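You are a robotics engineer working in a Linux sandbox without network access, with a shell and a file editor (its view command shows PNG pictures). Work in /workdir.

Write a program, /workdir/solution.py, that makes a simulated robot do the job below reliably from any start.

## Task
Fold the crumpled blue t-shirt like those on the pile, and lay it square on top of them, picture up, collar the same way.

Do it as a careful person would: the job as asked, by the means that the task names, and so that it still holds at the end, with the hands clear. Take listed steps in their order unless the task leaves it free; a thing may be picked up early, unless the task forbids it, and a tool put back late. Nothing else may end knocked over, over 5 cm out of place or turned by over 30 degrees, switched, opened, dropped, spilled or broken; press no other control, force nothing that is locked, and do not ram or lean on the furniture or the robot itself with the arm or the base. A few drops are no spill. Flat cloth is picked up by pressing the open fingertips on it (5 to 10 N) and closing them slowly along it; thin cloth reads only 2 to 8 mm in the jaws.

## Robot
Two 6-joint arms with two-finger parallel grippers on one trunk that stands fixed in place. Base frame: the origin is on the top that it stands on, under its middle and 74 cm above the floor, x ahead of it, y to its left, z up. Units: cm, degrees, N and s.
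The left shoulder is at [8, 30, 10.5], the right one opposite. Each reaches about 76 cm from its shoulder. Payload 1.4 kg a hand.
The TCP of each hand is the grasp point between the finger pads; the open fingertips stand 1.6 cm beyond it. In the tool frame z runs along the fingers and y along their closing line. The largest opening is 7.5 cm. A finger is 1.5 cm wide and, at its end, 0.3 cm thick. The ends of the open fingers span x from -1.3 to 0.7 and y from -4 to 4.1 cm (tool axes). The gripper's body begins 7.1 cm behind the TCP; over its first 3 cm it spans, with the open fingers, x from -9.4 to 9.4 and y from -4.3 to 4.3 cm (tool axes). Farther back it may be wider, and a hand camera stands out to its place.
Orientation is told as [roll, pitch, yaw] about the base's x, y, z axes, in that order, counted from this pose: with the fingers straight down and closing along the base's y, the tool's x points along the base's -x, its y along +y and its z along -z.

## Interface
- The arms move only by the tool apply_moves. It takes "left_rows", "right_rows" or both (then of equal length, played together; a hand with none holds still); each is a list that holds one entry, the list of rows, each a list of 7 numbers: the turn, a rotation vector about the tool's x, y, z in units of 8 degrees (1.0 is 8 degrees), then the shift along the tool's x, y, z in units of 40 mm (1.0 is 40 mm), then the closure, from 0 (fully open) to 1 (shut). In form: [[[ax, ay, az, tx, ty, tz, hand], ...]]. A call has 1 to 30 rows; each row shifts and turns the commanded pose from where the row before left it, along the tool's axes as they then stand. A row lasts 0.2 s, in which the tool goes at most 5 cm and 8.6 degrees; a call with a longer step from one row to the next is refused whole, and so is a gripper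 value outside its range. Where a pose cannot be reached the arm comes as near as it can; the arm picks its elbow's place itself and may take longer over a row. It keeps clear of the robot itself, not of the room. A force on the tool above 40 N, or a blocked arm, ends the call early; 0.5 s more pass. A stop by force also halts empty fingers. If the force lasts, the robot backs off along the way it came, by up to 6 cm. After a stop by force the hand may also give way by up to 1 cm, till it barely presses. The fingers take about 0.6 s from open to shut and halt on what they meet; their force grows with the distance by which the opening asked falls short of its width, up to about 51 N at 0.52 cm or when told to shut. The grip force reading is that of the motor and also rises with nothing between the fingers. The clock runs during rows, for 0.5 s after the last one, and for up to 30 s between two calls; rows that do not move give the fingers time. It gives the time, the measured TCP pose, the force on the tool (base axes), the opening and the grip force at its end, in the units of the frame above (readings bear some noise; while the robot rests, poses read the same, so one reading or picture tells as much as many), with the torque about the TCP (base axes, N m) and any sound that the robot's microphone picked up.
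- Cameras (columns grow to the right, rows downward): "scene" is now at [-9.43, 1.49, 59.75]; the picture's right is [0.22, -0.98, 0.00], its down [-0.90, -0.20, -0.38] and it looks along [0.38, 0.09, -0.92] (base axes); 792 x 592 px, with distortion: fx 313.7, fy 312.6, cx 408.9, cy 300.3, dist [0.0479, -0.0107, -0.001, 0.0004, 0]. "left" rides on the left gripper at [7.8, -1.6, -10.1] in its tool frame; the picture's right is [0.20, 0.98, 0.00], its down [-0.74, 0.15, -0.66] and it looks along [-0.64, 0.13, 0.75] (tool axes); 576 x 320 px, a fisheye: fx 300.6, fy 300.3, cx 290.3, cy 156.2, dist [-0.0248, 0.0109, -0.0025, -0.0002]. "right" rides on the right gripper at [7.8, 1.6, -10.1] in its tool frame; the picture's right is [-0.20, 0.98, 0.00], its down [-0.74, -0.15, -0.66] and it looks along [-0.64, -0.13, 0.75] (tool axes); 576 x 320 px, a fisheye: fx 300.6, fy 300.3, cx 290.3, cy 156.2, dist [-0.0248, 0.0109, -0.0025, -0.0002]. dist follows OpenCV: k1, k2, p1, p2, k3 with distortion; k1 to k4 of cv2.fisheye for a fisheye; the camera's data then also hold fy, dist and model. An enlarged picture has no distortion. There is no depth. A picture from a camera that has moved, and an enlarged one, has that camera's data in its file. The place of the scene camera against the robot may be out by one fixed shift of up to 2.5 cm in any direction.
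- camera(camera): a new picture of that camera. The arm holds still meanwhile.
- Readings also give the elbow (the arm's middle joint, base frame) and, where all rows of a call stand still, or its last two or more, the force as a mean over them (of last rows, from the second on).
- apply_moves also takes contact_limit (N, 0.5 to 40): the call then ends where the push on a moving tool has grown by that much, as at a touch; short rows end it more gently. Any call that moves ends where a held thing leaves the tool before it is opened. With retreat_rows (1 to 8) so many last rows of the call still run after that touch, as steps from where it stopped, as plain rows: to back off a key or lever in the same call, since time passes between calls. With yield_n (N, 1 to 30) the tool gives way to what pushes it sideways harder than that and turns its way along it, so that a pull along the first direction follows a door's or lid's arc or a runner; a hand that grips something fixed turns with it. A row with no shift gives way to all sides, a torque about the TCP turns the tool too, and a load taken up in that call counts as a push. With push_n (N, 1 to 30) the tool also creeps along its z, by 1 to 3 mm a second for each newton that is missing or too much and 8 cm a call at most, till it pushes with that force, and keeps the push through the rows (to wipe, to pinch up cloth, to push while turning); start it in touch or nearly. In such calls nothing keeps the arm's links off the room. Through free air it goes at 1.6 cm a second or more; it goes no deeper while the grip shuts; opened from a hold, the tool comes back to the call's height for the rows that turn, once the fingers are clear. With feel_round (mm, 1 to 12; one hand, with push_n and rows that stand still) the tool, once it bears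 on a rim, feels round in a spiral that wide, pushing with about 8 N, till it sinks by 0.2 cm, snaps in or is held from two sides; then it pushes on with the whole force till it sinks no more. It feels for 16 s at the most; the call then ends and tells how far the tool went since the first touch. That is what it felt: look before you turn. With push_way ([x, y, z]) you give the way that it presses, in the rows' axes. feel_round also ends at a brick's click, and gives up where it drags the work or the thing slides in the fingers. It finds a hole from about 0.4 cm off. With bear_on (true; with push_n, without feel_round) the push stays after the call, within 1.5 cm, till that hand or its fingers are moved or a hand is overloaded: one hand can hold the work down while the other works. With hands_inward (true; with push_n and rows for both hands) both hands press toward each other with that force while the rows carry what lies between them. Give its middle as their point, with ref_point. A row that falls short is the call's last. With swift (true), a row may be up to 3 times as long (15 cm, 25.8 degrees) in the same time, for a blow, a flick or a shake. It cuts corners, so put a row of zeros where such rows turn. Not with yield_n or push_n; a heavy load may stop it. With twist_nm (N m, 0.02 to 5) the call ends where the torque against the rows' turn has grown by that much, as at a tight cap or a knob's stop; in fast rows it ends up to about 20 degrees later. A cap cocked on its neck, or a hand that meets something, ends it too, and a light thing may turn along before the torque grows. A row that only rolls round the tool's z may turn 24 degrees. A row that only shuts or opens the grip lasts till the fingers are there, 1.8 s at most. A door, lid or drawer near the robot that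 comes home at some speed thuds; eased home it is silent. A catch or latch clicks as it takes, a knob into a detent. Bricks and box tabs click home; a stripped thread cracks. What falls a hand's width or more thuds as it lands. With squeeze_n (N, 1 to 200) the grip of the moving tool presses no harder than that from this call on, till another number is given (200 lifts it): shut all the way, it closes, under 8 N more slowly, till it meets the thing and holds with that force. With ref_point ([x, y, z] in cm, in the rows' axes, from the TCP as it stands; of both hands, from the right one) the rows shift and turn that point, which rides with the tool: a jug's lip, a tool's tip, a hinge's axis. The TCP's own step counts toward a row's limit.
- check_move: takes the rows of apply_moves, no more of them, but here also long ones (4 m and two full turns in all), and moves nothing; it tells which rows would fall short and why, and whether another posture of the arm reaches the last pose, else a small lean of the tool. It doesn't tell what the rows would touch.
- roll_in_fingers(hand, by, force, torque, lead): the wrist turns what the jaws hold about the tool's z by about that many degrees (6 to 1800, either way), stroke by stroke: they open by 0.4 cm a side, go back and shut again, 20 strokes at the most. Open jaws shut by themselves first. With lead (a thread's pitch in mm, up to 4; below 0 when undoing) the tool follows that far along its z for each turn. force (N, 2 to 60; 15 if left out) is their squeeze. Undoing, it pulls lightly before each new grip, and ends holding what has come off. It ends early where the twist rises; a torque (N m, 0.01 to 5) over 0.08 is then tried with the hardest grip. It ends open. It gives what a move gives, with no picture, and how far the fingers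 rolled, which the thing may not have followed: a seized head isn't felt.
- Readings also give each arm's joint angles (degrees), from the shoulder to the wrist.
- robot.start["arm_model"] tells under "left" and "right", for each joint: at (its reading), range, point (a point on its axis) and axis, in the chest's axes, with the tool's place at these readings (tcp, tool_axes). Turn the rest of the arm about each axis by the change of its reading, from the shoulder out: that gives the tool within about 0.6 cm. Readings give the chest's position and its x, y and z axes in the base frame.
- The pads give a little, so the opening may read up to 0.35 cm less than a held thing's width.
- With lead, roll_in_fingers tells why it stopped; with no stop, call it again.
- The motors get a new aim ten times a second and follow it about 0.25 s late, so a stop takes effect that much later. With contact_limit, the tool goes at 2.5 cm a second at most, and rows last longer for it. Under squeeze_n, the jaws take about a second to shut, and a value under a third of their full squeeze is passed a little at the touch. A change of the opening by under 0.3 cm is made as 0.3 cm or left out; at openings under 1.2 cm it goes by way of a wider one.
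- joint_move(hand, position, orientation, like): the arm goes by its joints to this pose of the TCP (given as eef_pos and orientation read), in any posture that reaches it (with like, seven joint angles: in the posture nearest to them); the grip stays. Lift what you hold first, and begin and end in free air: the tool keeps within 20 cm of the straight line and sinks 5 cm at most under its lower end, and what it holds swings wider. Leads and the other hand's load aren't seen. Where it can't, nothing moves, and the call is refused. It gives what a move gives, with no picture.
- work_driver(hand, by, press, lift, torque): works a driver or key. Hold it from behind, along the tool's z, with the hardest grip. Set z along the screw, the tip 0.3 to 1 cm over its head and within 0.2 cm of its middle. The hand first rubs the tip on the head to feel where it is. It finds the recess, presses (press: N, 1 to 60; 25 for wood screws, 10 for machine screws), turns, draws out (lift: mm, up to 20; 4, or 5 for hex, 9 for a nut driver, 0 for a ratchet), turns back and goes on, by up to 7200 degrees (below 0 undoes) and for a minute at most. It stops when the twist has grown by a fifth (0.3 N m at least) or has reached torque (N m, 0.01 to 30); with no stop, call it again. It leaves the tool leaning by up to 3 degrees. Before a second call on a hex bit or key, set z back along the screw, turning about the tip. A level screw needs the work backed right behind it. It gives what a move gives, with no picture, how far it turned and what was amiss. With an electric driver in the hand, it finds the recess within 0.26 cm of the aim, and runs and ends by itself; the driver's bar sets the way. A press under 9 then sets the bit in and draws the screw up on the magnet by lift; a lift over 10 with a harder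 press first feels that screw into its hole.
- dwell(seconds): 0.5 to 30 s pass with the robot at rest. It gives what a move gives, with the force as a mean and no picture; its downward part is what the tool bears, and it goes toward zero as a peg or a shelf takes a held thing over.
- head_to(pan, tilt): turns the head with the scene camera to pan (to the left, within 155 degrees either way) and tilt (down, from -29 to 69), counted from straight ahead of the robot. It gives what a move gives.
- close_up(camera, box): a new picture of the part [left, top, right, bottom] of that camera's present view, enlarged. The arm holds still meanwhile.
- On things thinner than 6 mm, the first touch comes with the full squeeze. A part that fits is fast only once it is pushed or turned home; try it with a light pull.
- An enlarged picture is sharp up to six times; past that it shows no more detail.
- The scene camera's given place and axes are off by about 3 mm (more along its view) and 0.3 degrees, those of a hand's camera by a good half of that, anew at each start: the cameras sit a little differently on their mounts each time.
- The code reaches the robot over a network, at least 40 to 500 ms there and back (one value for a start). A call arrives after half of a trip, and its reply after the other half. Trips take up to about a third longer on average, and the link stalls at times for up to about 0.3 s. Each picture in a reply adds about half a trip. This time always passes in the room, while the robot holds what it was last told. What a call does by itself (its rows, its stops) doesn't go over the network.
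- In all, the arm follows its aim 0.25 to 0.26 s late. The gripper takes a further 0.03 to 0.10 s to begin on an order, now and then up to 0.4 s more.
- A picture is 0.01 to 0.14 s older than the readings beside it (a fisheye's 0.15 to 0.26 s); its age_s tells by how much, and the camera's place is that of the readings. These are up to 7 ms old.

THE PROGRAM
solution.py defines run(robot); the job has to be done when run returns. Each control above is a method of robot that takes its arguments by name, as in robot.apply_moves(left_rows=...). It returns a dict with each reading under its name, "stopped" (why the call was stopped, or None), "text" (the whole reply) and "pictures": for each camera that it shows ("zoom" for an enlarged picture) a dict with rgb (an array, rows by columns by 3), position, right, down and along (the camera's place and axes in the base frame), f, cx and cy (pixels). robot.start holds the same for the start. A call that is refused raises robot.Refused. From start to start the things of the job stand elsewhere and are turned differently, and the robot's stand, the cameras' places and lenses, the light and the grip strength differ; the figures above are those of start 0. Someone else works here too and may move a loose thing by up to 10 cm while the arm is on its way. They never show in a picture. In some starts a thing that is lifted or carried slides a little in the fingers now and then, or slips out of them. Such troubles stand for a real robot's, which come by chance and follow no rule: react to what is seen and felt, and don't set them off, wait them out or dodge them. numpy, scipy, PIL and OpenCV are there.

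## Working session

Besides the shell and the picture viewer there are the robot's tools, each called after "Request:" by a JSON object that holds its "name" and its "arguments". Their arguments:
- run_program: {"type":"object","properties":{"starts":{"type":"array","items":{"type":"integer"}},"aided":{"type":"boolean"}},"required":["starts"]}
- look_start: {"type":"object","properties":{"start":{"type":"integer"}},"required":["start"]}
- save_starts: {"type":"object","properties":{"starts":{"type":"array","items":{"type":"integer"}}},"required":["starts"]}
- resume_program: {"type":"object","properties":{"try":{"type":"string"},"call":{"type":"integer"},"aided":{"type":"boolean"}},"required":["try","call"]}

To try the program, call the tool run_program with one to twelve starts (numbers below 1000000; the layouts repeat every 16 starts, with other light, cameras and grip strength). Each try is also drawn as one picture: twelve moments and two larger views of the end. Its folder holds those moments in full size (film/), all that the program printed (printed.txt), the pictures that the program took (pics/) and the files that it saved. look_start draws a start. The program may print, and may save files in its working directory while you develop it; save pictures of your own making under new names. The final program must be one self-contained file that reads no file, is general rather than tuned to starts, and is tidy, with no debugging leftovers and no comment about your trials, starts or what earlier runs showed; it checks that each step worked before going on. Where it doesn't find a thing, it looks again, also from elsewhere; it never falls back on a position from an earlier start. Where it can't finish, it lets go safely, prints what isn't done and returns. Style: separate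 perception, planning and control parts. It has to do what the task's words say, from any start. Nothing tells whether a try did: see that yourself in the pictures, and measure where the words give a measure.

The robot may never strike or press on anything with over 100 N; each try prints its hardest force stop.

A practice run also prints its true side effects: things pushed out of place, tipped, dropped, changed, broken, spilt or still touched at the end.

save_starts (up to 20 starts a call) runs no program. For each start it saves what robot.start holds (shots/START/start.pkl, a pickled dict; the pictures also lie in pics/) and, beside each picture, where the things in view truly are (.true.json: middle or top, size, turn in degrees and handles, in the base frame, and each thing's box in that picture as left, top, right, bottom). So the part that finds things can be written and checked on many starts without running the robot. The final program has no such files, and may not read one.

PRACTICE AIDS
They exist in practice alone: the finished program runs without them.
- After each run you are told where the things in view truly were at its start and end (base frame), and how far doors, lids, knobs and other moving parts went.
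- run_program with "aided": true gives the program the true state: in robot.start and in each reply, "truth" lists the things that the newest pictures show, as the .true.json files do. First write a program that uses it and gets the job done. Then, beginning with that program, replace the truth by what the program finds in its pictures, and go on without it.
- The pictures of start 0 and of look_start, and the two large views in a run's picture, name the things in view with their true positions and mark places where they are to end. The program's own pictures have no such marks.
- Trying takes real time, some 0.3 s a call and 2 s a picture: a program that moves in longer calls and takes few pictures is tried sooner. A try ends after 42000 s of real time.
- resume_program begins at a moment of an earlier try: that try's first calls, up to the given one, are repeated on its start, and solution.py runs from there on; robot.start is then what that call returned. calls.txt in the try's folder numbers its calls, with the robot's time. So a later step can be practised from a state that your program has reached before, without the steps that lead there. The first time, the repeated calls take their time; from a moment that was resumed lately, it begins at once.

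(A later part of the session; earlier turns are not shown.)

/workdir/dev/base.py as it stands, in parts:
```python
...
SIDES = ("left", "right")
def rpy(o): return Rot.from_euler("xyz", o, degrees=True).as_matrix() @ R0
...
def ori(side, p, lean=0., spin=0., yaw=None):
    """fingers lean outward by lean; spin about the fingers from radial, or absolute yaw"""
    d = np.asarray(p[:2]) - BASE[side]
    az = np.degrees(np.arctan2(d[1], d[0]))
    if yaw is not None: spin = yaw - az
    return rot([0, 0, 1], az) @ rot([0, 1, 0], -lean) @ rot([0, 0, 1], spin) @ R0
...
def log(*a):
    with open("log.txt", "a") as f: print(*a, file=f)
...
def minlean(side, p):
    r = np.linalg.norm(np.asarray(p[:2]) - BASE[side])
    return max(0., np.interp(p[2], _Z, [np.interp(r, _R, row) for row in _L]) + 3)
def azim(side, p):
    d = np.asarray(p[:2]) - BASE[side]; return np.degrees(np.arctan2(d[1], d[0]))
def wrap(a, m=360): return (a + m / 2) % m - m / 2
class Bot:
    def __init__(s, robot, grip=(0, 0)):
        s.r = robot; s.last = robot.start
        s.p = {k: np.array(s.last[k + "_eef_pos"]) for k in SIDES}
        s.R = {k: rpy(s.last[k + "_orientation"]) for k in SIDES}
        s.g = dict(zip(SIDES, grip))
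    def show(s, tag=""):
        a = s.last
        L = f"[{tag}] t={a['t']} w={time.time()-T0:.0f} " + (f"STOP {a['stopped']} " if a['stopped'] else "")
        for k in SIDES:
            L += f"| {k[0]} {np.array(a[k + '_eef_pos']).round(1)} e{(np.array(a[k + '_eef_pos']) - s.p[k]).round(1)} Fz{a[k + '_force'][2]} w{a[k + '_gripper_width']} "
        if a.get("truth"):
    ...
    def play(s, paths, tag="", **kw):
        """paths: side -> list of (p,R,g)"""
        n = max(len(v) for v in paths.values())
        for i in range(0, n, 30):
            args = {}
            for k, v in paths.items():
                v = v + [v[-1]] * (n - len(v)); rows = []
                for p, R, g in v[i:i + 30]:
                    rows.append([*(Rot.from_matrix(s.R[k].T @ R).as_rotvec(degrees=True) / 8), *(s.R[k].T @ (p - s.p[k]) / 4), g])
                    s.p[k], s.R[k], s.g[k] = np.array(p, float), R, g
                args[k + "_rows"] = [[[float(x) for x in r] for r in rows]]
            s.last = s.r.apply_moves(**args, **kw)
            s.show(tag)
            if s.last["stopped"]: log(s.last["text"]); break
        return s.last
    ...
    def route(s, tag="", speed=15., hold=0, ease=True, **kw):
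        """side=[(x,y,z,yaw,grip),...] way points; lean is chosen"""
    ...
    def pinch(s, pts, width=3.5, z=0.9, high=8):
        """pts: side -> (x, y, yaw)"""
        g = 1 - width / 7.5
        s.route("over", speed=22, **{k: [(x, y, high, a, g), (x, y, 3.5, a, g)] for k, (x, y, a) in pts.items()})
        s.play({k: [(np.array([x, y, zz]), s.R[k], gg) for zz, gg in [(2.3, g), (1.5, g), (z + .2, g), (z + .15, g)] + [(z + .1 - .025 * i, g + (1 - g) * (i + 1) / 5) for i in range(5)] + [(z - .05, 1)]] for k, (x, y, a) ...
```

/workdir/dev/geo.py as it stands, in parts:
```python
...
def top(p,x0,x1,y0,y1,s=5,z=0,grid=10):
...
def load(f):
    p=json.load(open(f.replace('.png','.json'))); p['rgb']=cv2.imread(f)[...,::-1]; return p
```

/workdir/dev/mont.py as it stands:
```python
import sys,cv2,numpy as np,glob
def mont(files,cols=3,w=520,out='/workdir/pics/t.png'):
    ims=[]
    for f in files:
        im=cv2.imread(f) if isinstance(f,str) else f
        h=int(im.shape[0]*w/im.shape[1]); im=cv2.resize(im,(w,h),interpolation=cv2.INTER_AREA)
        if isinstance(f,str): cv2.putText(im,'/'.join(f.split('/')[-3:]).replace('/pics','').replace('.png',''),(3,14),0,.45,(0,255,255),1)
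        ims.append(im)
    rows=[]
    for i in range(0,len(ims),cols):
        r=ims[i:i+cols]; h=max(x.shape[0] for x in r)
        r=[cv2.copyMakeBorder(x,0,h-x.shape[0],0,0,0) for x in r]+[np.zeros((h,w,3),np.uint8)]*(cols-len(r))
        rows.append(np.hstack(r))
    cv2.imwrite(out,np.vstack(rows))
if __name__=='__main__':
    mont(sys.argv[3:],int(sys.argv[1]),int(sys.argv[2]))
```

Request:
{"name": "run_program", "arguments": {"starts": [13,8,9,10,1,3,4,5], "aided": true}}

```text
start 13: the program ran to its end; ended at 39 s after 17 calls; force stops 0; side effects: none; picture: runs/005_start13/film.png
truly, at the start (base frame, cm): blue t-shirt middle [30.7, -16.6, 2.4], its own corners (two of the hem, then the upper outer ends) [[27.7, -16.1, 0.1], [29.3, -18.1, 0.1], [36.2, -16.4, 0.1], [26.1, -23.4, 0.7]], the middle of its top edge [33.1, -11.0, 1.0], 23% lying open; folded blue t-shirt middle [70.5, -14.9, 3.1], turned 1.0 degrees; folded blue t-shirt middle [71.3, -15.0, 1.0], turned -1.0 degrees
truly, at the end (base frame, cm): blue t-shirt middle [28.9, -8.2, 2.0], its own corners (two of the hem, then the upper outer ends) [[29.2, -5.9, 0.8], [32.2, -5.9, 0.2], [36.8, 5.9, 0.1], [25.3, -22.6, 0.8]], the middle of its top edge [29.8, -1.2, 0.9], 28% lying open

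start 8: the program ran to its end; ended at 54 s after 17 calls; force stops 0; side effects: none; picture: runs/005_start8/film.png
truly, at the start (base frame, cm): blue t-shirt middle [32.6, 6.7, 2.4], its own corners (two of the hem, then the upper outer ends) [[31.2, 4.1, 0.1], [33.6, 4.9, 0.1], [34.2, 11.9, 0.1], [37.5, 0.1, 0.7]], the middle of its top edge [28.2, 10.8, 1.0], 23% lying open; folded blue t-shirt middle [53.3, 32.3, 3.1], turned 46.0 degrees; folded blue t-shirt middle [54.0, 32.8, 1.0], turned 44.0 degrees
truly, at the end (base frame, cm): blue t-shirt middle [27.2, 0.2, 0.5], its own corners (two of the hem, then the upper outer ends) [[41.7, -11.6, -8.6], [47.7, 13.3, 0.6], [16.0, 19.7, 1.0], [20.5, -17.3, 1.6]], the middle of its top edge [21.5, 1.6, 0.2], 67% lying open; folded blue t-shirt middle [53.3, 32.3, 3.1], turned 46.0 degrees; folded blue t-shirt middle [54.0, 32.8, 1.0], turned 44.0 degrees

start 9: the program ran to its end; ended at 50 s after 17 calls; force stops 0; side effects: none; picture: runs/005_start9/film.png
truly, at the start (base frame, cm): blue t-shirt middle [33.7, 6.9, 2.4], its own corners (two of the hem, then the upper outer ends) [[32.5, 4.2, 0.1], [34.8, 5.2, 0.1], [34.9, 12.3, 0.1], [39.2, 0.7, 0.7]], the middle of its top edge [28.9, 10.6, 1.0], 23% lying open; folded blue t-shirt middle [53.3, 32.3, 3.1], turned 46.0 degrees; folded blue t-shirt middle [54.0, 32.8, 1.0], turned 44.0 degrees
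truly, at the end (base frame, cm): blue t-shirt middle [27.1, -0.4, 0.5], its own corners (two of the hem, then the upper outer ends) [[39.5, -11.5, -9.0], [48.1, 13.5, 0.6], [18.0, 20.4, 0.6], [21.5, -17.6, 1.3]], the middle of its top edge [25.1, 0.8, 0.2], 65% lying open; folded blue t-shirt middle [53.3, 32.3, 3.1], turned 46.0 degrees; folded blue t-shirt middle [54.0, 32.8, 1.0], turned 44.0 degrees

start 10: the program ran to its end; ended at 55 s after 17 calls; force stops 0; side effects: none; picture: runs/005_start10/film.png
truly, at the start (base frame, cm): blue t-shirt middle [30.0, 9.1, 2.4], its own corners (two of the hem, then the upper outer ends) [[28.1, 6.7, 0.1], [30.6, 7.1, 0.1], [32.6, 13.9, 0.1], [33.6, 1.6, 0.7]], the middle of its top edge [26.4, 13.9, 1.0], 23% lying open; folded blue t-shirt middle [53.3, 32.3, 3.1], turned 46.0 degrees; folded blue t-shirt middle [54.0, 32.8, 1.0], turned 44.0 degrees
truly, at the end (base frame, cm): blue t-shirt middle [24.6, 4.8, 1.1], its own corners (two of the hem, then the upper outer ends) [[45.4, -5.5, 0.0], [34.0, 16.9, 0.2], [16.0, 19.0, 0.1], [21.0, -18.0, 0.1]], the middle of its top edge [23.9, 7.0, 1.9], 52% lying open; folded blue t-shirt middle [53.3, 32.3, 3.1], turned 46.0 degrees; folded blue t-shirt middle [54.0, 32.8, 1.0], turned 44.0 degrees

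start 1: the program ran to its end; ended at 58 s after 17 calls; force stops 0; side effects: none; picture: runs/005_start1/film.png
truly, at the start (base frame, cm): blue t-shirt middle [26.2, -1.0, 2.4], its own corners (two of the hem, then the upper outer ends) [[25.0, -3.8, 0.1], [27.2, -2.8, 0.1], [27.3, 4.3, 0.1], [31.7, -7.2, 0.7]], the middle of its top edge [21.3, 2.6, 1.0], 24% lying open; folded blue t-shirt middle [46.2, 25.2, 3.1], turned 46.0 degrees; folded blue t-shirt middle [46.9, 25.7, 1.0], turned 44.0 degrees
truly, at the end (base frame, cm): blue t-shirt middle [27.3, -0.9, 0.9], its own corners (two of the hem, then the upper outer ends) [[37.6, 2.4, 1.9], [16.4, 20.3, 0.7], [46.0, 10.7, 0.6], [20.1, -17.1, 2.4]], the middle of its top edge [36.8, -13.9, -0.1], 57% lying open; folded blue t-shirt middle [46.2, 25.2, 3.1], turned 46.0 degrees; folded blue t-shirt middle [46.9, 25.7, 1.0], turned 44.0 degrees

start 3: the program ran to its end; ended at 52 s after 17 calls; force stops 0; side effects: none; picture: runs/005_start3/film.png
truly, at the start (base frame, cm): blue t-shirt middle [18.0, 1.6, 2.4], its own corners (two of the hem, then the upper outer ends) [[17.0, -1.2, 0.1], [19.2, 0.0, 0.1], [18.7, 7.0, 0.1], [24.0, -4.0, 0.7]], the middle of its top edge [12.9, 4.9, 1.0], 23% lying open; folded blue t-shirt middle [46.2, 25.2, 3.1], turned 46.0 degrees; folded blue t-shirt middle [46.9, 25.7, 1.0], turned 44.0 degrees
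truly, at the end (base frame, cm): blue t-shirt middle [26.0, 0.5, 1.0], its own corners (two of the hem, then the upper outer ends) [[44.1, -7.5, -0.9], [40.1, 15.4, 0.2], [26.0, 17.6, 0.1], [20.8, -17.1, 0.7]], the middle of its top edge [23.3, -1.0, 0.2], 59% lying open; folded blue t-shirt middle [46.2, 25.2, 3.1], turned 46.0 degrees; folded blue t-shirt middle [46.9, 25.7, 1.0], turned 44.0 degrees

start 4: the program ran to its end; ended at 55 s after 17 calls; force stops 0; side effects: none; picture: runs/005_start4/film.png
truly, at the start (base frame, cm): blue t-shirt middle [17.6, -1.0, 2.4], its own corners (two of the hem, then the upper outer ends) [[16.1, -3.6, 0.1], [18.5, -2.9, 0.1], [19.4, 4.2, 0.1], [22.3, -7.8, 0.7]], the middle of its top edge [13.3, 3.2, 1.0], 24% lying open; folded blue t-shirt middle [46.2, 25.2, 3.1], turned 46.0 degrees; folded blue t-shirt middle [46.9, 25.7, 1.0], turned 44.0 degrees
truly, at the end (base frame, cm): blue t-shirt middle [22.8, 11.2, 1.4], its own corners (two of the hem, then the upper outer ends) [[37.4, 4.5, 0.2], [26.0, 17.3, 0.1], [20.3, 24.8, 0.1], [21.6, -10.7, 0.1]], the middle of its top edge [23.7, 13.9, 3.1], 35% lying open; folded blue t-shirt middle [46.2, 25.2, 3.1], turned 46.0 degrees; folded blue t-shirt middle [46.9, 25.7, 1.0], turned 44.0 degrees

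start 5: the program ran to its end; ended at 54 s after 17 calls; force stops 0; side effects: none; picture: runs/005_start5/film.png
truly, at the start (base frame, cm): blue t-shirt middle [27.2, 3.4, 2.4], its own corners (two of the hem, then the upper outer ends) [[26.1, 0.6, 0.1], [28.3, 1.7, 0.1], [28.2, 8.8, 0.1], [32.9, -2.6, 0.7]], the middle of its top edge [22.3, 6.9, 1.0], 24% lying open; folded blue t-shirt middle [46.2, 25.2, 3.1], turned 46.0 degrees; folded blue t-shirt middle [46.9, 25.7, 1.0], turned 44.0 degrees
truly, at the end (base frame, cm): blue t-shirt middle [27.7, -1.7, 0.9], its own corners (two of the hem, then the upper outer ends) [[37.9, 0.8, 1.6], [18.1, 21.0, 0.5], [47.0, 9.4, 0.5], [19.8, -16.0, 3.6]], the middle of its top edge [37.1, -14.4, -0.9], 56% lying open; folded blue t-shirt middle [46.2, 25.2, 3.1], turned 46.0 degrees; folded blue t-shirt middle [46.9, 25.7, 1.0], turned 44.0 degrees
```

```bash
cd /workdir/runs; ls 005_start13; cat 005_start13/log.txt; cd ..; python3 dev/mont.py 4 400 $(for s in 13 8 9 10 1 3 4 5; do ls runs/005_start$s/pics/*zoom.png | sed -n '1p;3p'; done)
```

```text
calls.txt
film
film.png
log.txt
pics
printed.txt
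solution.py
[start] t=0.0 w=0 | l [39.4 29.5 11.6] e[0. 0. 0.] Fz-0.2 w7.51 | r [ 39.6 -29.5  11.9] e[0. 0. 0.] Fz1.1 w7.51 
      H[[27.7,-16.1,0.1],[29.3,-18.1,0.1]] S[[36.2,-16.4,0.1],[26.1,-23.4,0.7]] N[33.1,-11.0,1.0] open 0.23 top 6.8
[park] t=4.6 w=3 STOP stopped in row 12 (left hand): the arm was blocked (forearm on something outside); the commanded pose is now the measured one | l [32.7 35.6 14.1] e[ 7.7 -9.5 -1.9] Fz0.5 w7.48 | r [ 25.2 -22.4  11.9] e[ 1.8 -0.9 -0.1] Fz-1.0 w3.83 
      H[[27.7,-16.1,0.1],[29.3,-18.1,0.1]] S[[36.2,-16.4,0.1],[26.1,-23.4,0.7]] N[33.1,-11.0,1.0] open 0.23 top 6.8
t: 4.6
left_eef_pos: [32.68, 35.55, 14.08]
left_orientation: [-9.4, -1.9, 15.6]
left_force: [2.3, -0.7, 0.5]
left_wrist_torque: [0.0, -0.02, -0.09]
left_gripper_width: 7.48
left_gripper_force: 0.1
left_joint angles: [-17.2, 8.0, 0.0, 92.7, 77.7, 80.5, -1.7]
left_elbow: [11.42, 31.71, 36.6]
right_eef_pos: [25.18, -22.41, 11.89]
right_orientation: [1.0, 0.4, 59.5]
right_force: [-1.7, 0.8, -1.0]
right_wrist_torque: [0.0, -0.04, 0.01]
right_gripper_width: 3.83
right_gripper_force: 0.1
right_joint angles: [27.6, -5.7, 0.0, 111.5, 75.0, 89.4, -31.9]
right_elbow: [5.5, -30.3, 36.8]
left joints allow a turn about the tool's z of: [120.0, -120.0]
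right joints allow a turn about the tool's z of: [160.0, -90.0]
the left forearm leant on something, up to 39 N
chest position: [-0.01, 0.02, 10.51]
chest axes: [[1.0, 0.0001, 0.0], [-0.0001, 1.0, 0.0], [0.0, 0.0, 1.0]]
head pan, tilt: [0.0, 58.1]
hardest press of base, trunk or arm so far: 37 N
stops so far: 1
stopped in row 12 (left hand): the arm was blocked (forearm on something outside); the commanded pose is now the measured one
[over] t=5.9 w=10 | l [32.7 35.6 14.1] e[ 7.7 -9.5 -1.9] Fz1.2 w7.48 | r [ 25.5 -22.2   3.9] e[ 2.2 -0.7  0.4] Fz1.3 w3.54 
      H[[27.7,-16.1,0.1],[29.3,-18.1,0.1]] S[[36.2,-16.4,0.1],[26.0,-23.4,0.7]] N[33.1,-11.0,1.0] open 0.23 top 6.8
[pinch] t=9.1 w=70 | l [32.6 35.6 14.1] e[ 7.6 -9.5 -1.9] Fz0.1 w7.48 | r [ 25.8 -22.4   1.9] e[ 2.4 -0.9  1. ] Fz8.4 w0.41 
      H[[27.7,-16.1,0.1],[29.3,-18.0,0.1]] S[[36.2,-16.4,0.1],[25.3,-23.2,0.3]] N[33.1,-11.1,1.0] open 0.22 top 6.8
[lift] t=15.1 w=174 | l [32.6 35.5 14.1] e[ 7.6 -9.5 -1.9] Fz0.5 w7.48 | r [32.8 16.  50.6] e[ 8.8 -2.  -0.4] Fz-1.0 w0.41 
      H[[34.7,19.1,40.2],[38.8,16.6,32.9]] S[[40.1,23.5,27.4],[32.9,17.7,49.8]] N[34.0,19.3,35.4] open 0.12 top 55.3
[lay] t=20.6 w=247 | l [32.6 35.5 14.1] e[ 7.6 -9.5 -1.9] Fz1.4 w7.48 | r [ 24.5 -20.4   3.6] e[ 2.5 -0.4  0.1] Fz0.7 w0.41 
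      H[[29.1,-5.3,0.9],[32.2,-5.2,0.2]] S[[36.8,6.4,0.1],[23.9,-21.0,2.0]] N[30.1,-0.6,0.9] open 0.28 top 6.3
target 2 [36.8  6.4]
[over] t=25.8 w=319 | l [25.8 -3.5 15.6] e[-9.8 -7.8 12.2] Fz-1.9 w3.51 | r [ 24.4 -20.4   3.6] e[ 2.4 -0.4  0.1] Fz-0.3 w0.41 
      H[[29.1,-5.3,1.0],[32.2,-5.3,0.2]] S[[36.8,6.4,0.1],[23.8,-21.1,2.0]] N[30.1,-0.6,0.9] open 0.28 top 6.3
[pinch] t=26.8 w=332 | l [25.9 -3.7 15.4] e[-9.7 -7.9 14.6] Fz2.2 w3.51 | r [ 24.4 -20.4   3.6] e[ 2.4 -0.4  0.1] Fz0.5 w0.41 
      H[[29.1,-5.3,1.0],[32.2,-5.3,0.2]] S[[36.8,6.4,0.1],[23.8,-21.1,2.0]] N[30.1,-0.6,0.9] open 0.28 top 6.3
[raise] t=28.7 w=355 | l [25.7 -3.2 18.8] e[-19.3 -23.2 -23.2] Fz-2.2 w0.0 | r [ 24.5 -19.8   6.9] e[-20.5   0.2 -35.1] Fz-1.4 w0.41 
      H[[29.2,-5.4,0.7],[32.2,-5.3,0.2]] S[[36.8,6.3,0.1],[23.9,-20.5,5.3]] N[30.0,-0.7,0.9] open 0.27 top 7.9
[lay] t=30.3 w=377 | l [26.3 -2.8 18.5] e[  8.3 -22.8  15.5] Fz1.9 w0.0 | r [ 24.  -21.1   5.9] e[ 6.  -1.1  2.9] Fz0.3 w0.41 
      H[[29.1,-6.0,0.9],[32.2,-5.9,0.2]] S[[36.8,5.9,0.1],[23.3,-21.8,4.3]] N[29.8,-1.2,0.8] open 0.27 top 6.8
[open] t=32.2 w=398 | l [26.8 -2.9 20. ] e[  4.8 -47.9   3.9] Fz-1.3 w4.46 | r [ 25.7 -21.7   9. ] e[ 3.7 23.3 -7. ] Fz-1.2 w4.51 
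      H[[29.2,-5.9,0.8],[32.2,-5.9,0.2]] S[[36.8,5.9,0.1],[25.3,-22.6,0.8]] N[29.8,-1.2,0.9] open 0.28 top 6.4
[dwell] t=32.2 w=403 | l [26.8 -2.9 20. ] e[  4.8 -47.9   3.9] Fz-1.3 w4.46 | r [ 25.7 -21.7   9. ] e[ 3.7 23.3 -7. ] Fz-1.2 w4.51 
      H[[29.2,-5.9,0.8],[32.2,-5.9,0.2]] S[[36.8,5.9,0.1],[25.3,-22.6,0.8]] N[29.8,-1.2,0.9] open 0.28 top 6.4
```

View /workdir/pics/t.png

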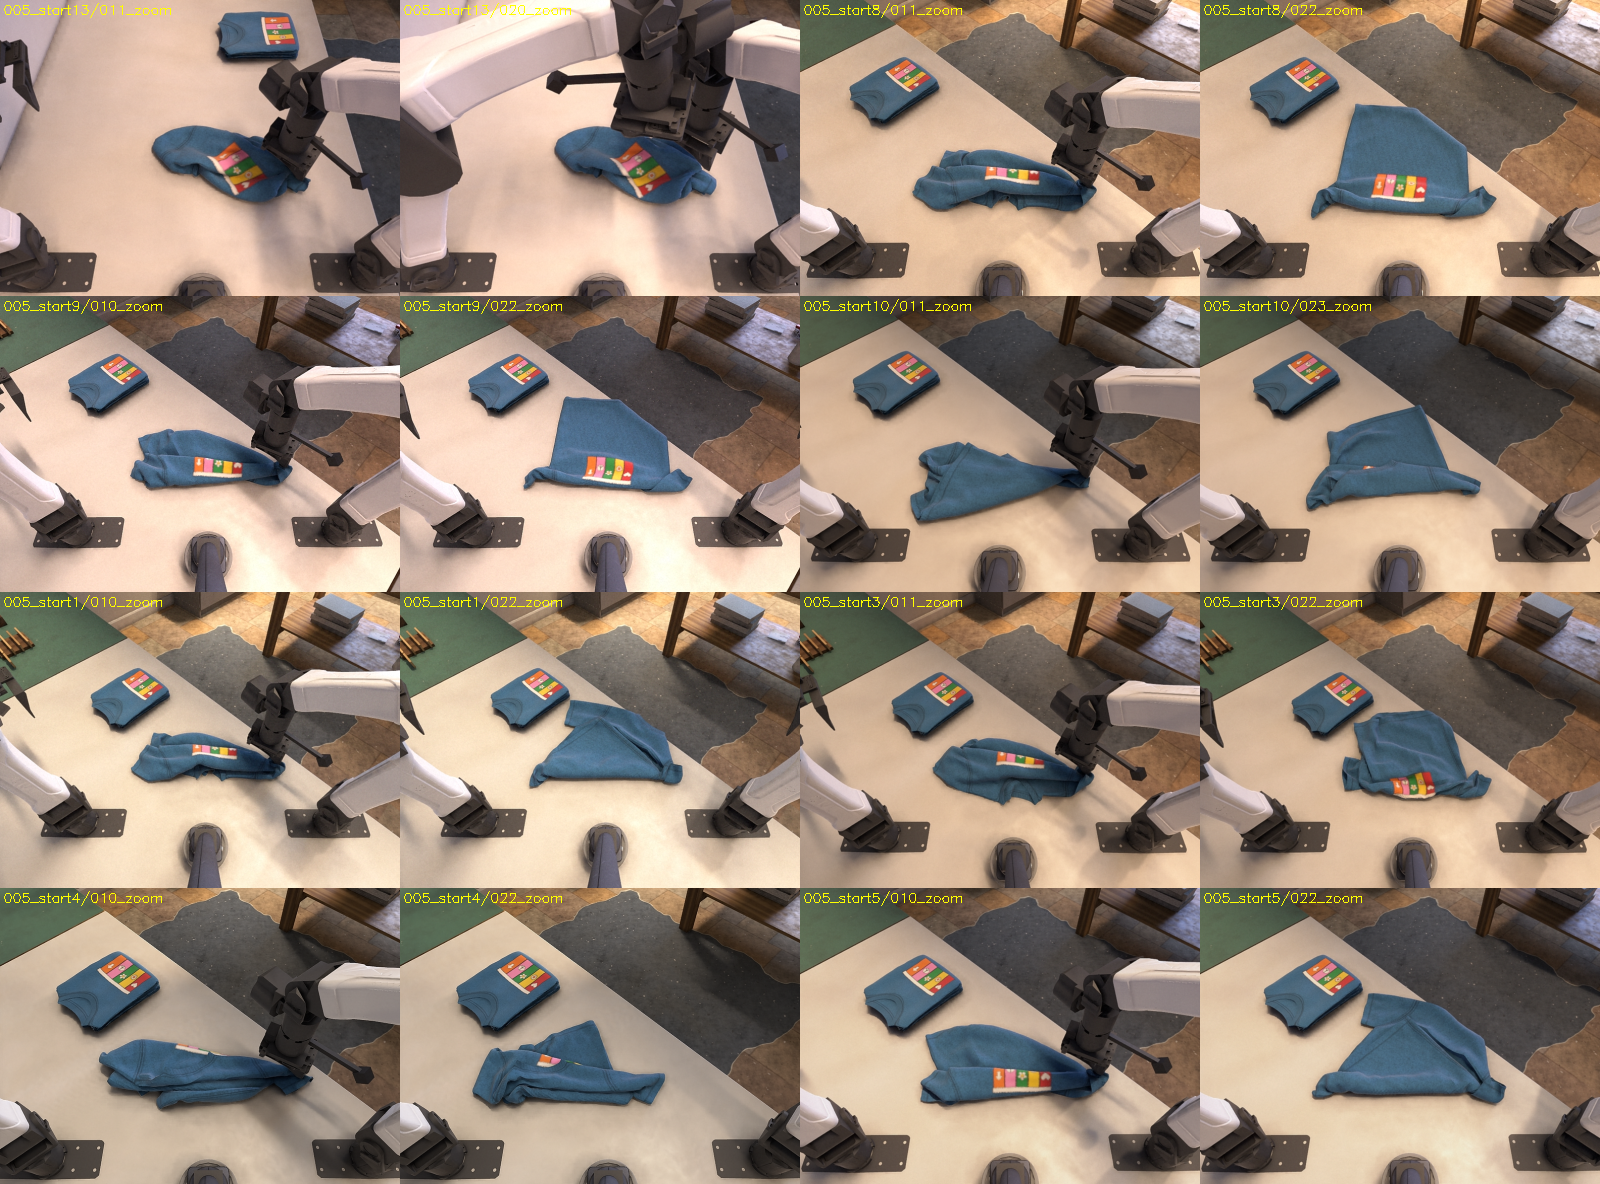

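```bash
cd /workdir/dev; python3 -c "
from geo import *
import glob
ims=[top(load(sorted(glob.glob(f'../runs/005_start{i}/pics/*zoom.png'))[-1]),5,60,-30,30,s=13,grid=5,z=0.3) for i in (8,9,1,5)]
cv2.imwrite('../pics/t.png',np.vstack([np.hstack(ims[:2]),np.hstack(ims[2:])]))
"; grep -A1 -E "^\[(raise|lay|open|dwell|pinch)" ../runs/005_start8/log.txt
```

```text
[pinch] t=10.1 w=57 | l [25.3 45.1 15.9] e[ 0.3  0.1 -0.1] Fz1.0 w7.51 | r [35.  -1.6  1.9] e[0.3 0.3 1. ] Fz3.8 w0.3 
      H[[31.2,4.0,0.1],[33.6,4.9,0.1]] S[[34.2,11.9,0.1],[37.6,-0.7,0.6]] N[28.2,10.8,1.0] open 0.23 top 6.8
--
[lay] t=22.6 w=217 | l [25.2 45.  15.9] e[ 0.2  0.  -0.1] Fz1.6 w7.51 | r [ 21.9 -19.4   3.6] e[-0.1  0.6  0.1] Fz0.8 w0.27 
      H[[20.1,0.5,0.3],[32.2,14.1,0.2]] S[[20.4,20.2,0.2],[21.7,-17.4,1.9]] N[19.3,-1.3,2.4] open 0.35 top 5.8
--
[pinch] t=32.5 w=345 | l [21.  17.6  1.9] e[ 0.5 -0.1  1. ] Fz10.0 w0.3 | r [ 21.9 -19.5   3.6] e[-0.1  0.5  0.1] Fz-0.3 w0.27 
      H[[20.1,0.5,0.3],[32.3,14.0,0.2]] S[[20.5,20.4,0.6],[21.7,-17.5,1.9]] N[19.3,-1.3,2.4] open 0.34 top 5.7
[raise] t=39.1 w=430 | l [44.5 19.6 41.6] e[-0.5 -0.4 -0.4] Fz-1.5 w0.3 | r [ 44.7 -19.5  42. ] e[-0.3  0.5 -0. ] Fz-0.8 w0.27 
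      H[[45.8,-11.5,11.1],[46.4,17.2,12.8]] S[[44.0,18.4,39.1],[47.9,-16.9,41.3]] N[42.9,3.4,32.7] open 0.16 top 44.9
[lay] t=44.6 w=494 | l [18.3 19.4  3.2] e[ 0.3 -0.6  0.2] Fz1.0 w0.3 | r [ 18.4 -19.3   3.2] e[0.4 0.7 0.2] Fz-0.1 w0.27 
      H[[42.2,-12.1,-8.4],[47.7,13.3,0.6]] S[[15.6,19.0,1.4],[20.4,-18.1,0.8]] N[21.5,1.6,0.2] open 0.66 top 3.9
[open] t=47.9 w=513 | l [21.6 44.8 16. ] e[-0.4 -0.1 -0. ] Fz-1.2 w4.51 | r [ 21.8 -44.7  15.8] e[-0.2  0.3 -0.2] Fz-2.0 w4.51 
      H[[41.7,-11.6,-8.6],[47.7,13.3,0.6]] S[[16.0,19.7,1.0],[20.5,-17.3,1.6]] N[21.5,1.6,0.2] open 0.67 top 3.9
[dwell] t=47.9 w=517 | l [21.6 44.8 16. ] e[-0.4 -0.1 -0. ] Fz-1.2 w4.51 | r [ 21.8 -44.7  15.8] e[-0.2  0.3 -0.2] Fz-2.0 w4.51 
      H[[41.7,-11.6,-8.6],[47.7,13.3,0.6]] S[[16.0,19.7,1.0],[20.5,-17.3,1.6]] N[21.5,1.6,0.2] open 0.67 top 3.9
```

View /workdir/pics/t.png

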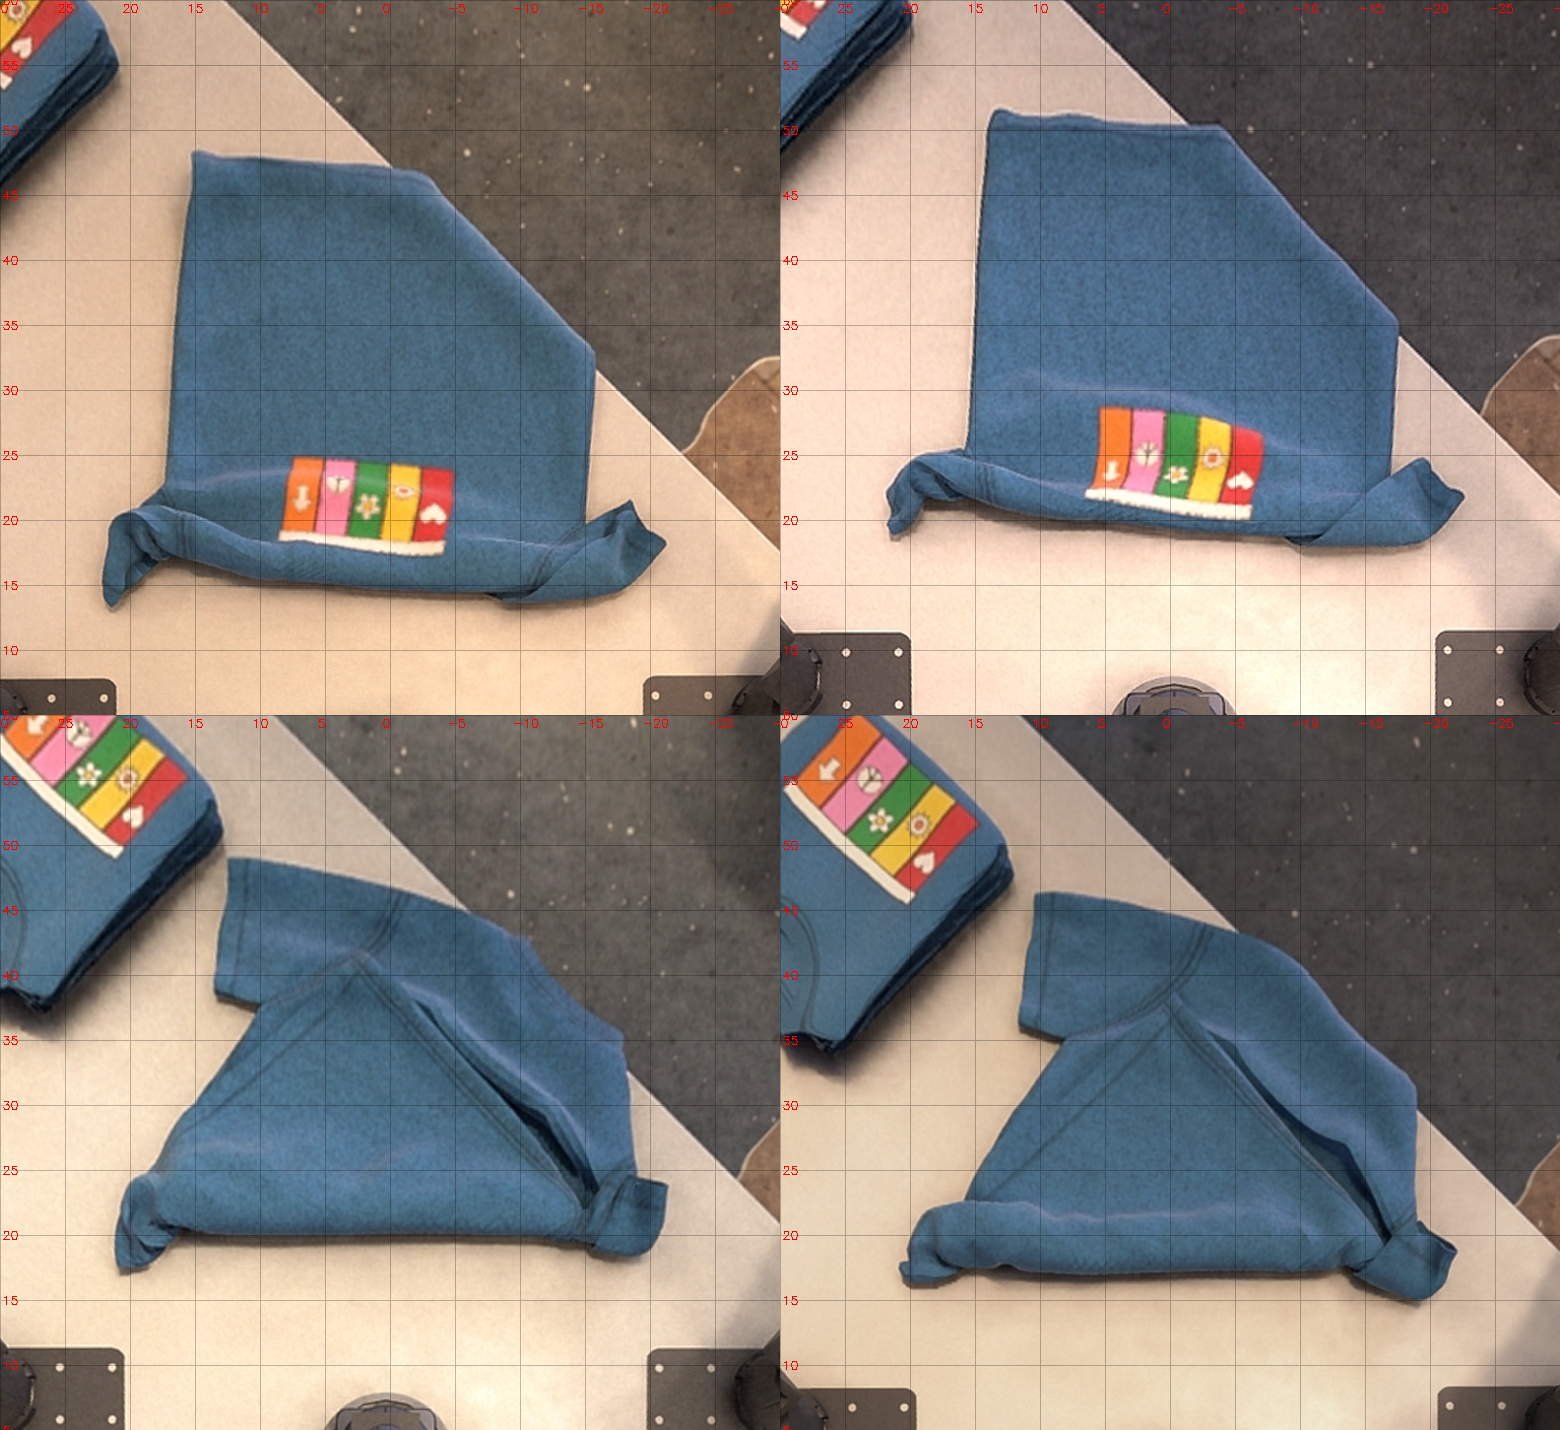

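```bash
cd /workdir/dev; python3 - <<'EOF'
s=open('base.py').read()
s=s.replace('''        s.g = dict(zip(SIDES, grip))
''','''        s.g = dict(zip(SIDES, grip))
        st = globals().get("STATES", {}).get(str(s.last["t"]))
        if st:
            for k in SIDES: s.p[k], s.R[k], s.g[k] = np.array(st[k][0]), np.array(st[k][1]), st[k][2]
            log("state restored")
''')
s=s.replace('''            s.show(tag)
''','''            if s.last["stopped"] and "measured one" in s.last["stopped"]:
                for k in paths: s.p[k], s.R[k] = np.array(s.last[k + "_eef_pos"]), rpy(s.last[k + "_orientation"])
            s.show(tag)
            with open("states.txt", "a") as f: print(repr(str(s.last["t"])), ":", {k: [s.p[k].round(3).tolist(), s.R[k].round(6).tolist(), float(s.g[k])] for k in SIDES}, ",", file=f)
            extra = [l for l in s.last["text"].split("\\n") if not l.startswith(("t:", "left_", "right_", "chest", "head pan", "left joints allow", "right joints allow"))]
            if extra: log("   TEXT", extra)
''').replace('log(s.last["text"]); break','break')
s+='''
def snap(b, box=(150,100,650,480)): return b.r.close_up(camera="scene", box=list(box))["pictures"]["zoom"]
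def yawfor(side, p, a, off=0):
    az = azim(side, p) + off; return az + wrap(a - az, 180)
'''
open('base.py','w').write(s)
EOF
cat > mk.sh <<'EOF'
#!/bin/bash
# mk.sh exp.py [try]
cd /workdir/dev; cat base.py kin.py > lib.py
{ cat lib.py; if [ -n "$2" ]; then echo "STATES = {"; cat ../runs/$2/states.txt; echo "}"; fi; cat $1; } > ../solution.py; python3 -m py_compile ../solution.py; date
EOF
chmod +x mk.sh; cat ../runs/005_start8/calls.txt | tr '\n' ';'
cat > e4.py <<'EOF'
def run(robot):
    b = Bot(robot,(1,1))
    for k,y in (('left',20),('right',-20)):
        b.p[k]=np.array([18,y,3.]); b.R[k]=ori(k,b.p[k],minlean(k,b.p[k]),yaw=0)
    b.show("start")
    b.route("open",right=[(18,-20.3,3,0,.4),(22,-20,12,0,.4)],speed=20)
    q=(47.8,12.2)
    b.pinch({'right':(q[0],q[1],yawfor('right',q,90))},width=3)
    snap(b)
    b.route("raise",left=[(19,20,12,None),(22,22,35,20),(22,18,53,20)],right=[(45,10,12,None),(38,-5,35,40),(22,-16,50,0)],speed=18,hold=3)
    robot.head_to(pan=0,tilt=45); robot.camera(camera='scene'); robot.head_to(pan=0,tilt=58)
    b.route("lay",left=[(13,18,50,20),(14,18,38,20),(40,18,14,20),(46,18,4,20)],right=[(13,-16,46,0),(14,-16,33,0),(32,-15,12,0),(37,-13,3,0)],speed=15)
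    snap(b)
    b.route("open",left=[(46.3,18,4,None,.4),(46,22,14,None,.4),(28,42,16,30)],right=[(37.3,-13,3,None,.4),(37,-18,14,None,.4),(28,-42,16,-30)],speed=20)
    snap(b)
EOF
./mk.sh e4.py
```

```text
1 1.4 s head_to;2 4.1 s apply_moves;3 6.0 s apply_moves;4 10.1 s apply_moves;5 17.0 s apply_moves;6 17.3 s camera;7 22.6 s apply_moves;8 22.9 s close_up;9 28.6 s apply_moves;10 32.5 s apply_moves;11 32.8 s close_up;12 39.1 s apply_moves;13 39.4 s camera;14 44.6 s apply_moves;15 47.9 s apply_moves;16 48.3 s close_up;17 54.3 s dwell;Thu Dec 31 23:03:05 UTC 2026
```

Request:
{"name": "resume_program", "arguments": {"try": "005_start8", "call": 14, "aided": true}}

```text
start 8: the program ran to its end; ended at 70 s after 12 calls; force stops 0; side effects: shirt is still touched; picture: runs/006_start8/film.png
truly, at the start (base frame, cm): blue t-shirt middle [32.6, 6.7, 2.4], its own corners (two of the hem, then the upper outer ends) [[31.2, 4.1, 0.1], [33.6, 4.9, 0.1], [34.2, 11.9, 0.1], [37.5, 0.1, 0.7]], the middle of its top edge [28.2, 10.8, 1.0], 23% lying open; folded blue t-shirt middle [53.3, 32.3, 3.1], turned 46.0 degrees; folded blue t-shirt middle [54.0, 32.8, 1.0], turned 44.0 degrees
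truly, at the end (base frame, cm): blue t-shirt middle [17.3, 13.5, 2.2], its own corners (two of the hem, then the upper outer ends) [[30.3, 22.4, 0.2], [13.8, 28.0, 0.2], [5.3, 3.4, 2.7], [21.8, 10.3, 0.1]], the middle of its top edge [14.9, 15.8, 0.2], 28% lying open
```

```bash
cd /workdir/runs; d=$(ls -d * | tail -1); echo $d; cat $d/log.txt; cd ..; python3 dev/mont.py 2 700 $(ls runs/$d/pics/*{zoom,scene}.png | sort | tail -4)
```

```text
006_start8
[start] t=44.6 w=305 | l [18.3 19.4  3.2] e[ 0.3 -0.6  0.2] Fz1.0 w0.3 | r [ 18.4 -19.3   3.2] e[0.4 0.7 0.2] Fz0.3 w0.27 
      H[[42.2,-12.1,-8.4],[47.7,13.3,0.6]] S[[15.6,19.0,1.4],[20.4,-18.1,0.8]] N[21.5,1.6,0.2] open 0.66 top 3.9
[open] t=47.1 w=325 | l [18.3 19.6  3.2] e[ 0.3 -0.4  0.2] Fz0.2 w0.3 | r [ 21.8 -19.9  11.8] e[-0.2  0.1 -0.2] Fz-1.5 w4.51 
      H[[41.7,-11.7,-8.3],[47.7,13.3,0.5]] S[[15.6,19.1,1.3],[20.6,-17.3,1.4]] N[21.5,2.2,0.2] open 0.67 top 3.7
[over] t=51.5 w=360 | l [18.3 19.6  3.2] e[ 0.3 -0.4  0.2] Fz0.0 w0.3 | r [47.8 11.9  3.8] e[-0.  -0.3  0.3] Fz-1.0 w3.02 
      H[[41.7,-11.7,-8.3],[48.0,13.3,0.2]] S[[15.6,19.1,1.3],[20.6,-17.3,1.4]] N[21.5,2.2,0.2] open 0.67 top 3.7
[pinch] t=55.0 w=385 | l [18.3 19.6  3.2] e[ 0.3 -0.4  0.2] Fz-0.4 w0.3 | r [48.3 12.5  2.5] e[0.5 0.3 1.6] Fz1.8 w0.0 
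      H[[41.8,-11.4,-8.3],[49.1,13.6,0.2]] S[[15.6,19.2,1.3],[20.6,-17.3,1.4]] N[21.6,2.4,0.2] open 0.68 top 3.7
[raise] t=61.5 w=433 | l [22.  18.1 52.4] e[ 0.   0.1 -0.6] Fz-0.8 w0.3 | r [ 22.1 -16.1  49.9] e[ 0.1 -0.1 -0.1] Fz-1.0 w0.0 
      H[[31.6,21.3,8.6],[24.4,23.9,22.6]] S[[20.8,15.2,51.9],[27.6,10.9,13.5]] N[19.4,18.3,35.3] open 0.11 top 54.1
[lay] t=66.6 w=470 | l [18.2 18.  51.8] e[-27.8   0.   47.8] Fz-3.0 w0.3 | r [ 17.2 -16.   48.1] e[-19.8  -3.   45.1] Fz2.3 w0.0 
      H[[26.0,17.6,7.6],[20.5,22.6,21.9]] S[[17.8,15.5,51.8],[20.5,8.8,13.3]] N[15.9,18.6,35.1] open 0.1 top 53.7
   TEXT ['left hand out of reach, approached as far as the arm can: row 3 (row 3: joint 4 at its end (1 is at the shoulder); short by 0.8 cm and 2.0 degrees)']
[open] t=69.1 w=487 | l [19.1 18.6 53. ] e[ -8.9 -23.4  37. ] Fz-1.5 w4.46 | r [ 17.3 -16.7  47.8] e[-10.7  25.3  31.8] Fz-2.8 w4.4 
      H[[30.3,22.4,0.2],[13.8,28.0,0.2]] S[[5.3,3.4,2.7],[21.8,10.3,0.1]] N[14.9,15.8,0.2] open 0.28 top 8.1
   TEXT ['left hand out of reach, approached as far as the arm can: row 4 (row 4: joint 4 at its end (1 is at the shoulder); short by 3.4 cm and 3.0 degrees)', 'right hand out of reach, approached as far as the arm can: row 4 (row 4: joint 4 at its end (1 is at the shoulder); short by 3.3 cm and 0.0 degrees)']
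```

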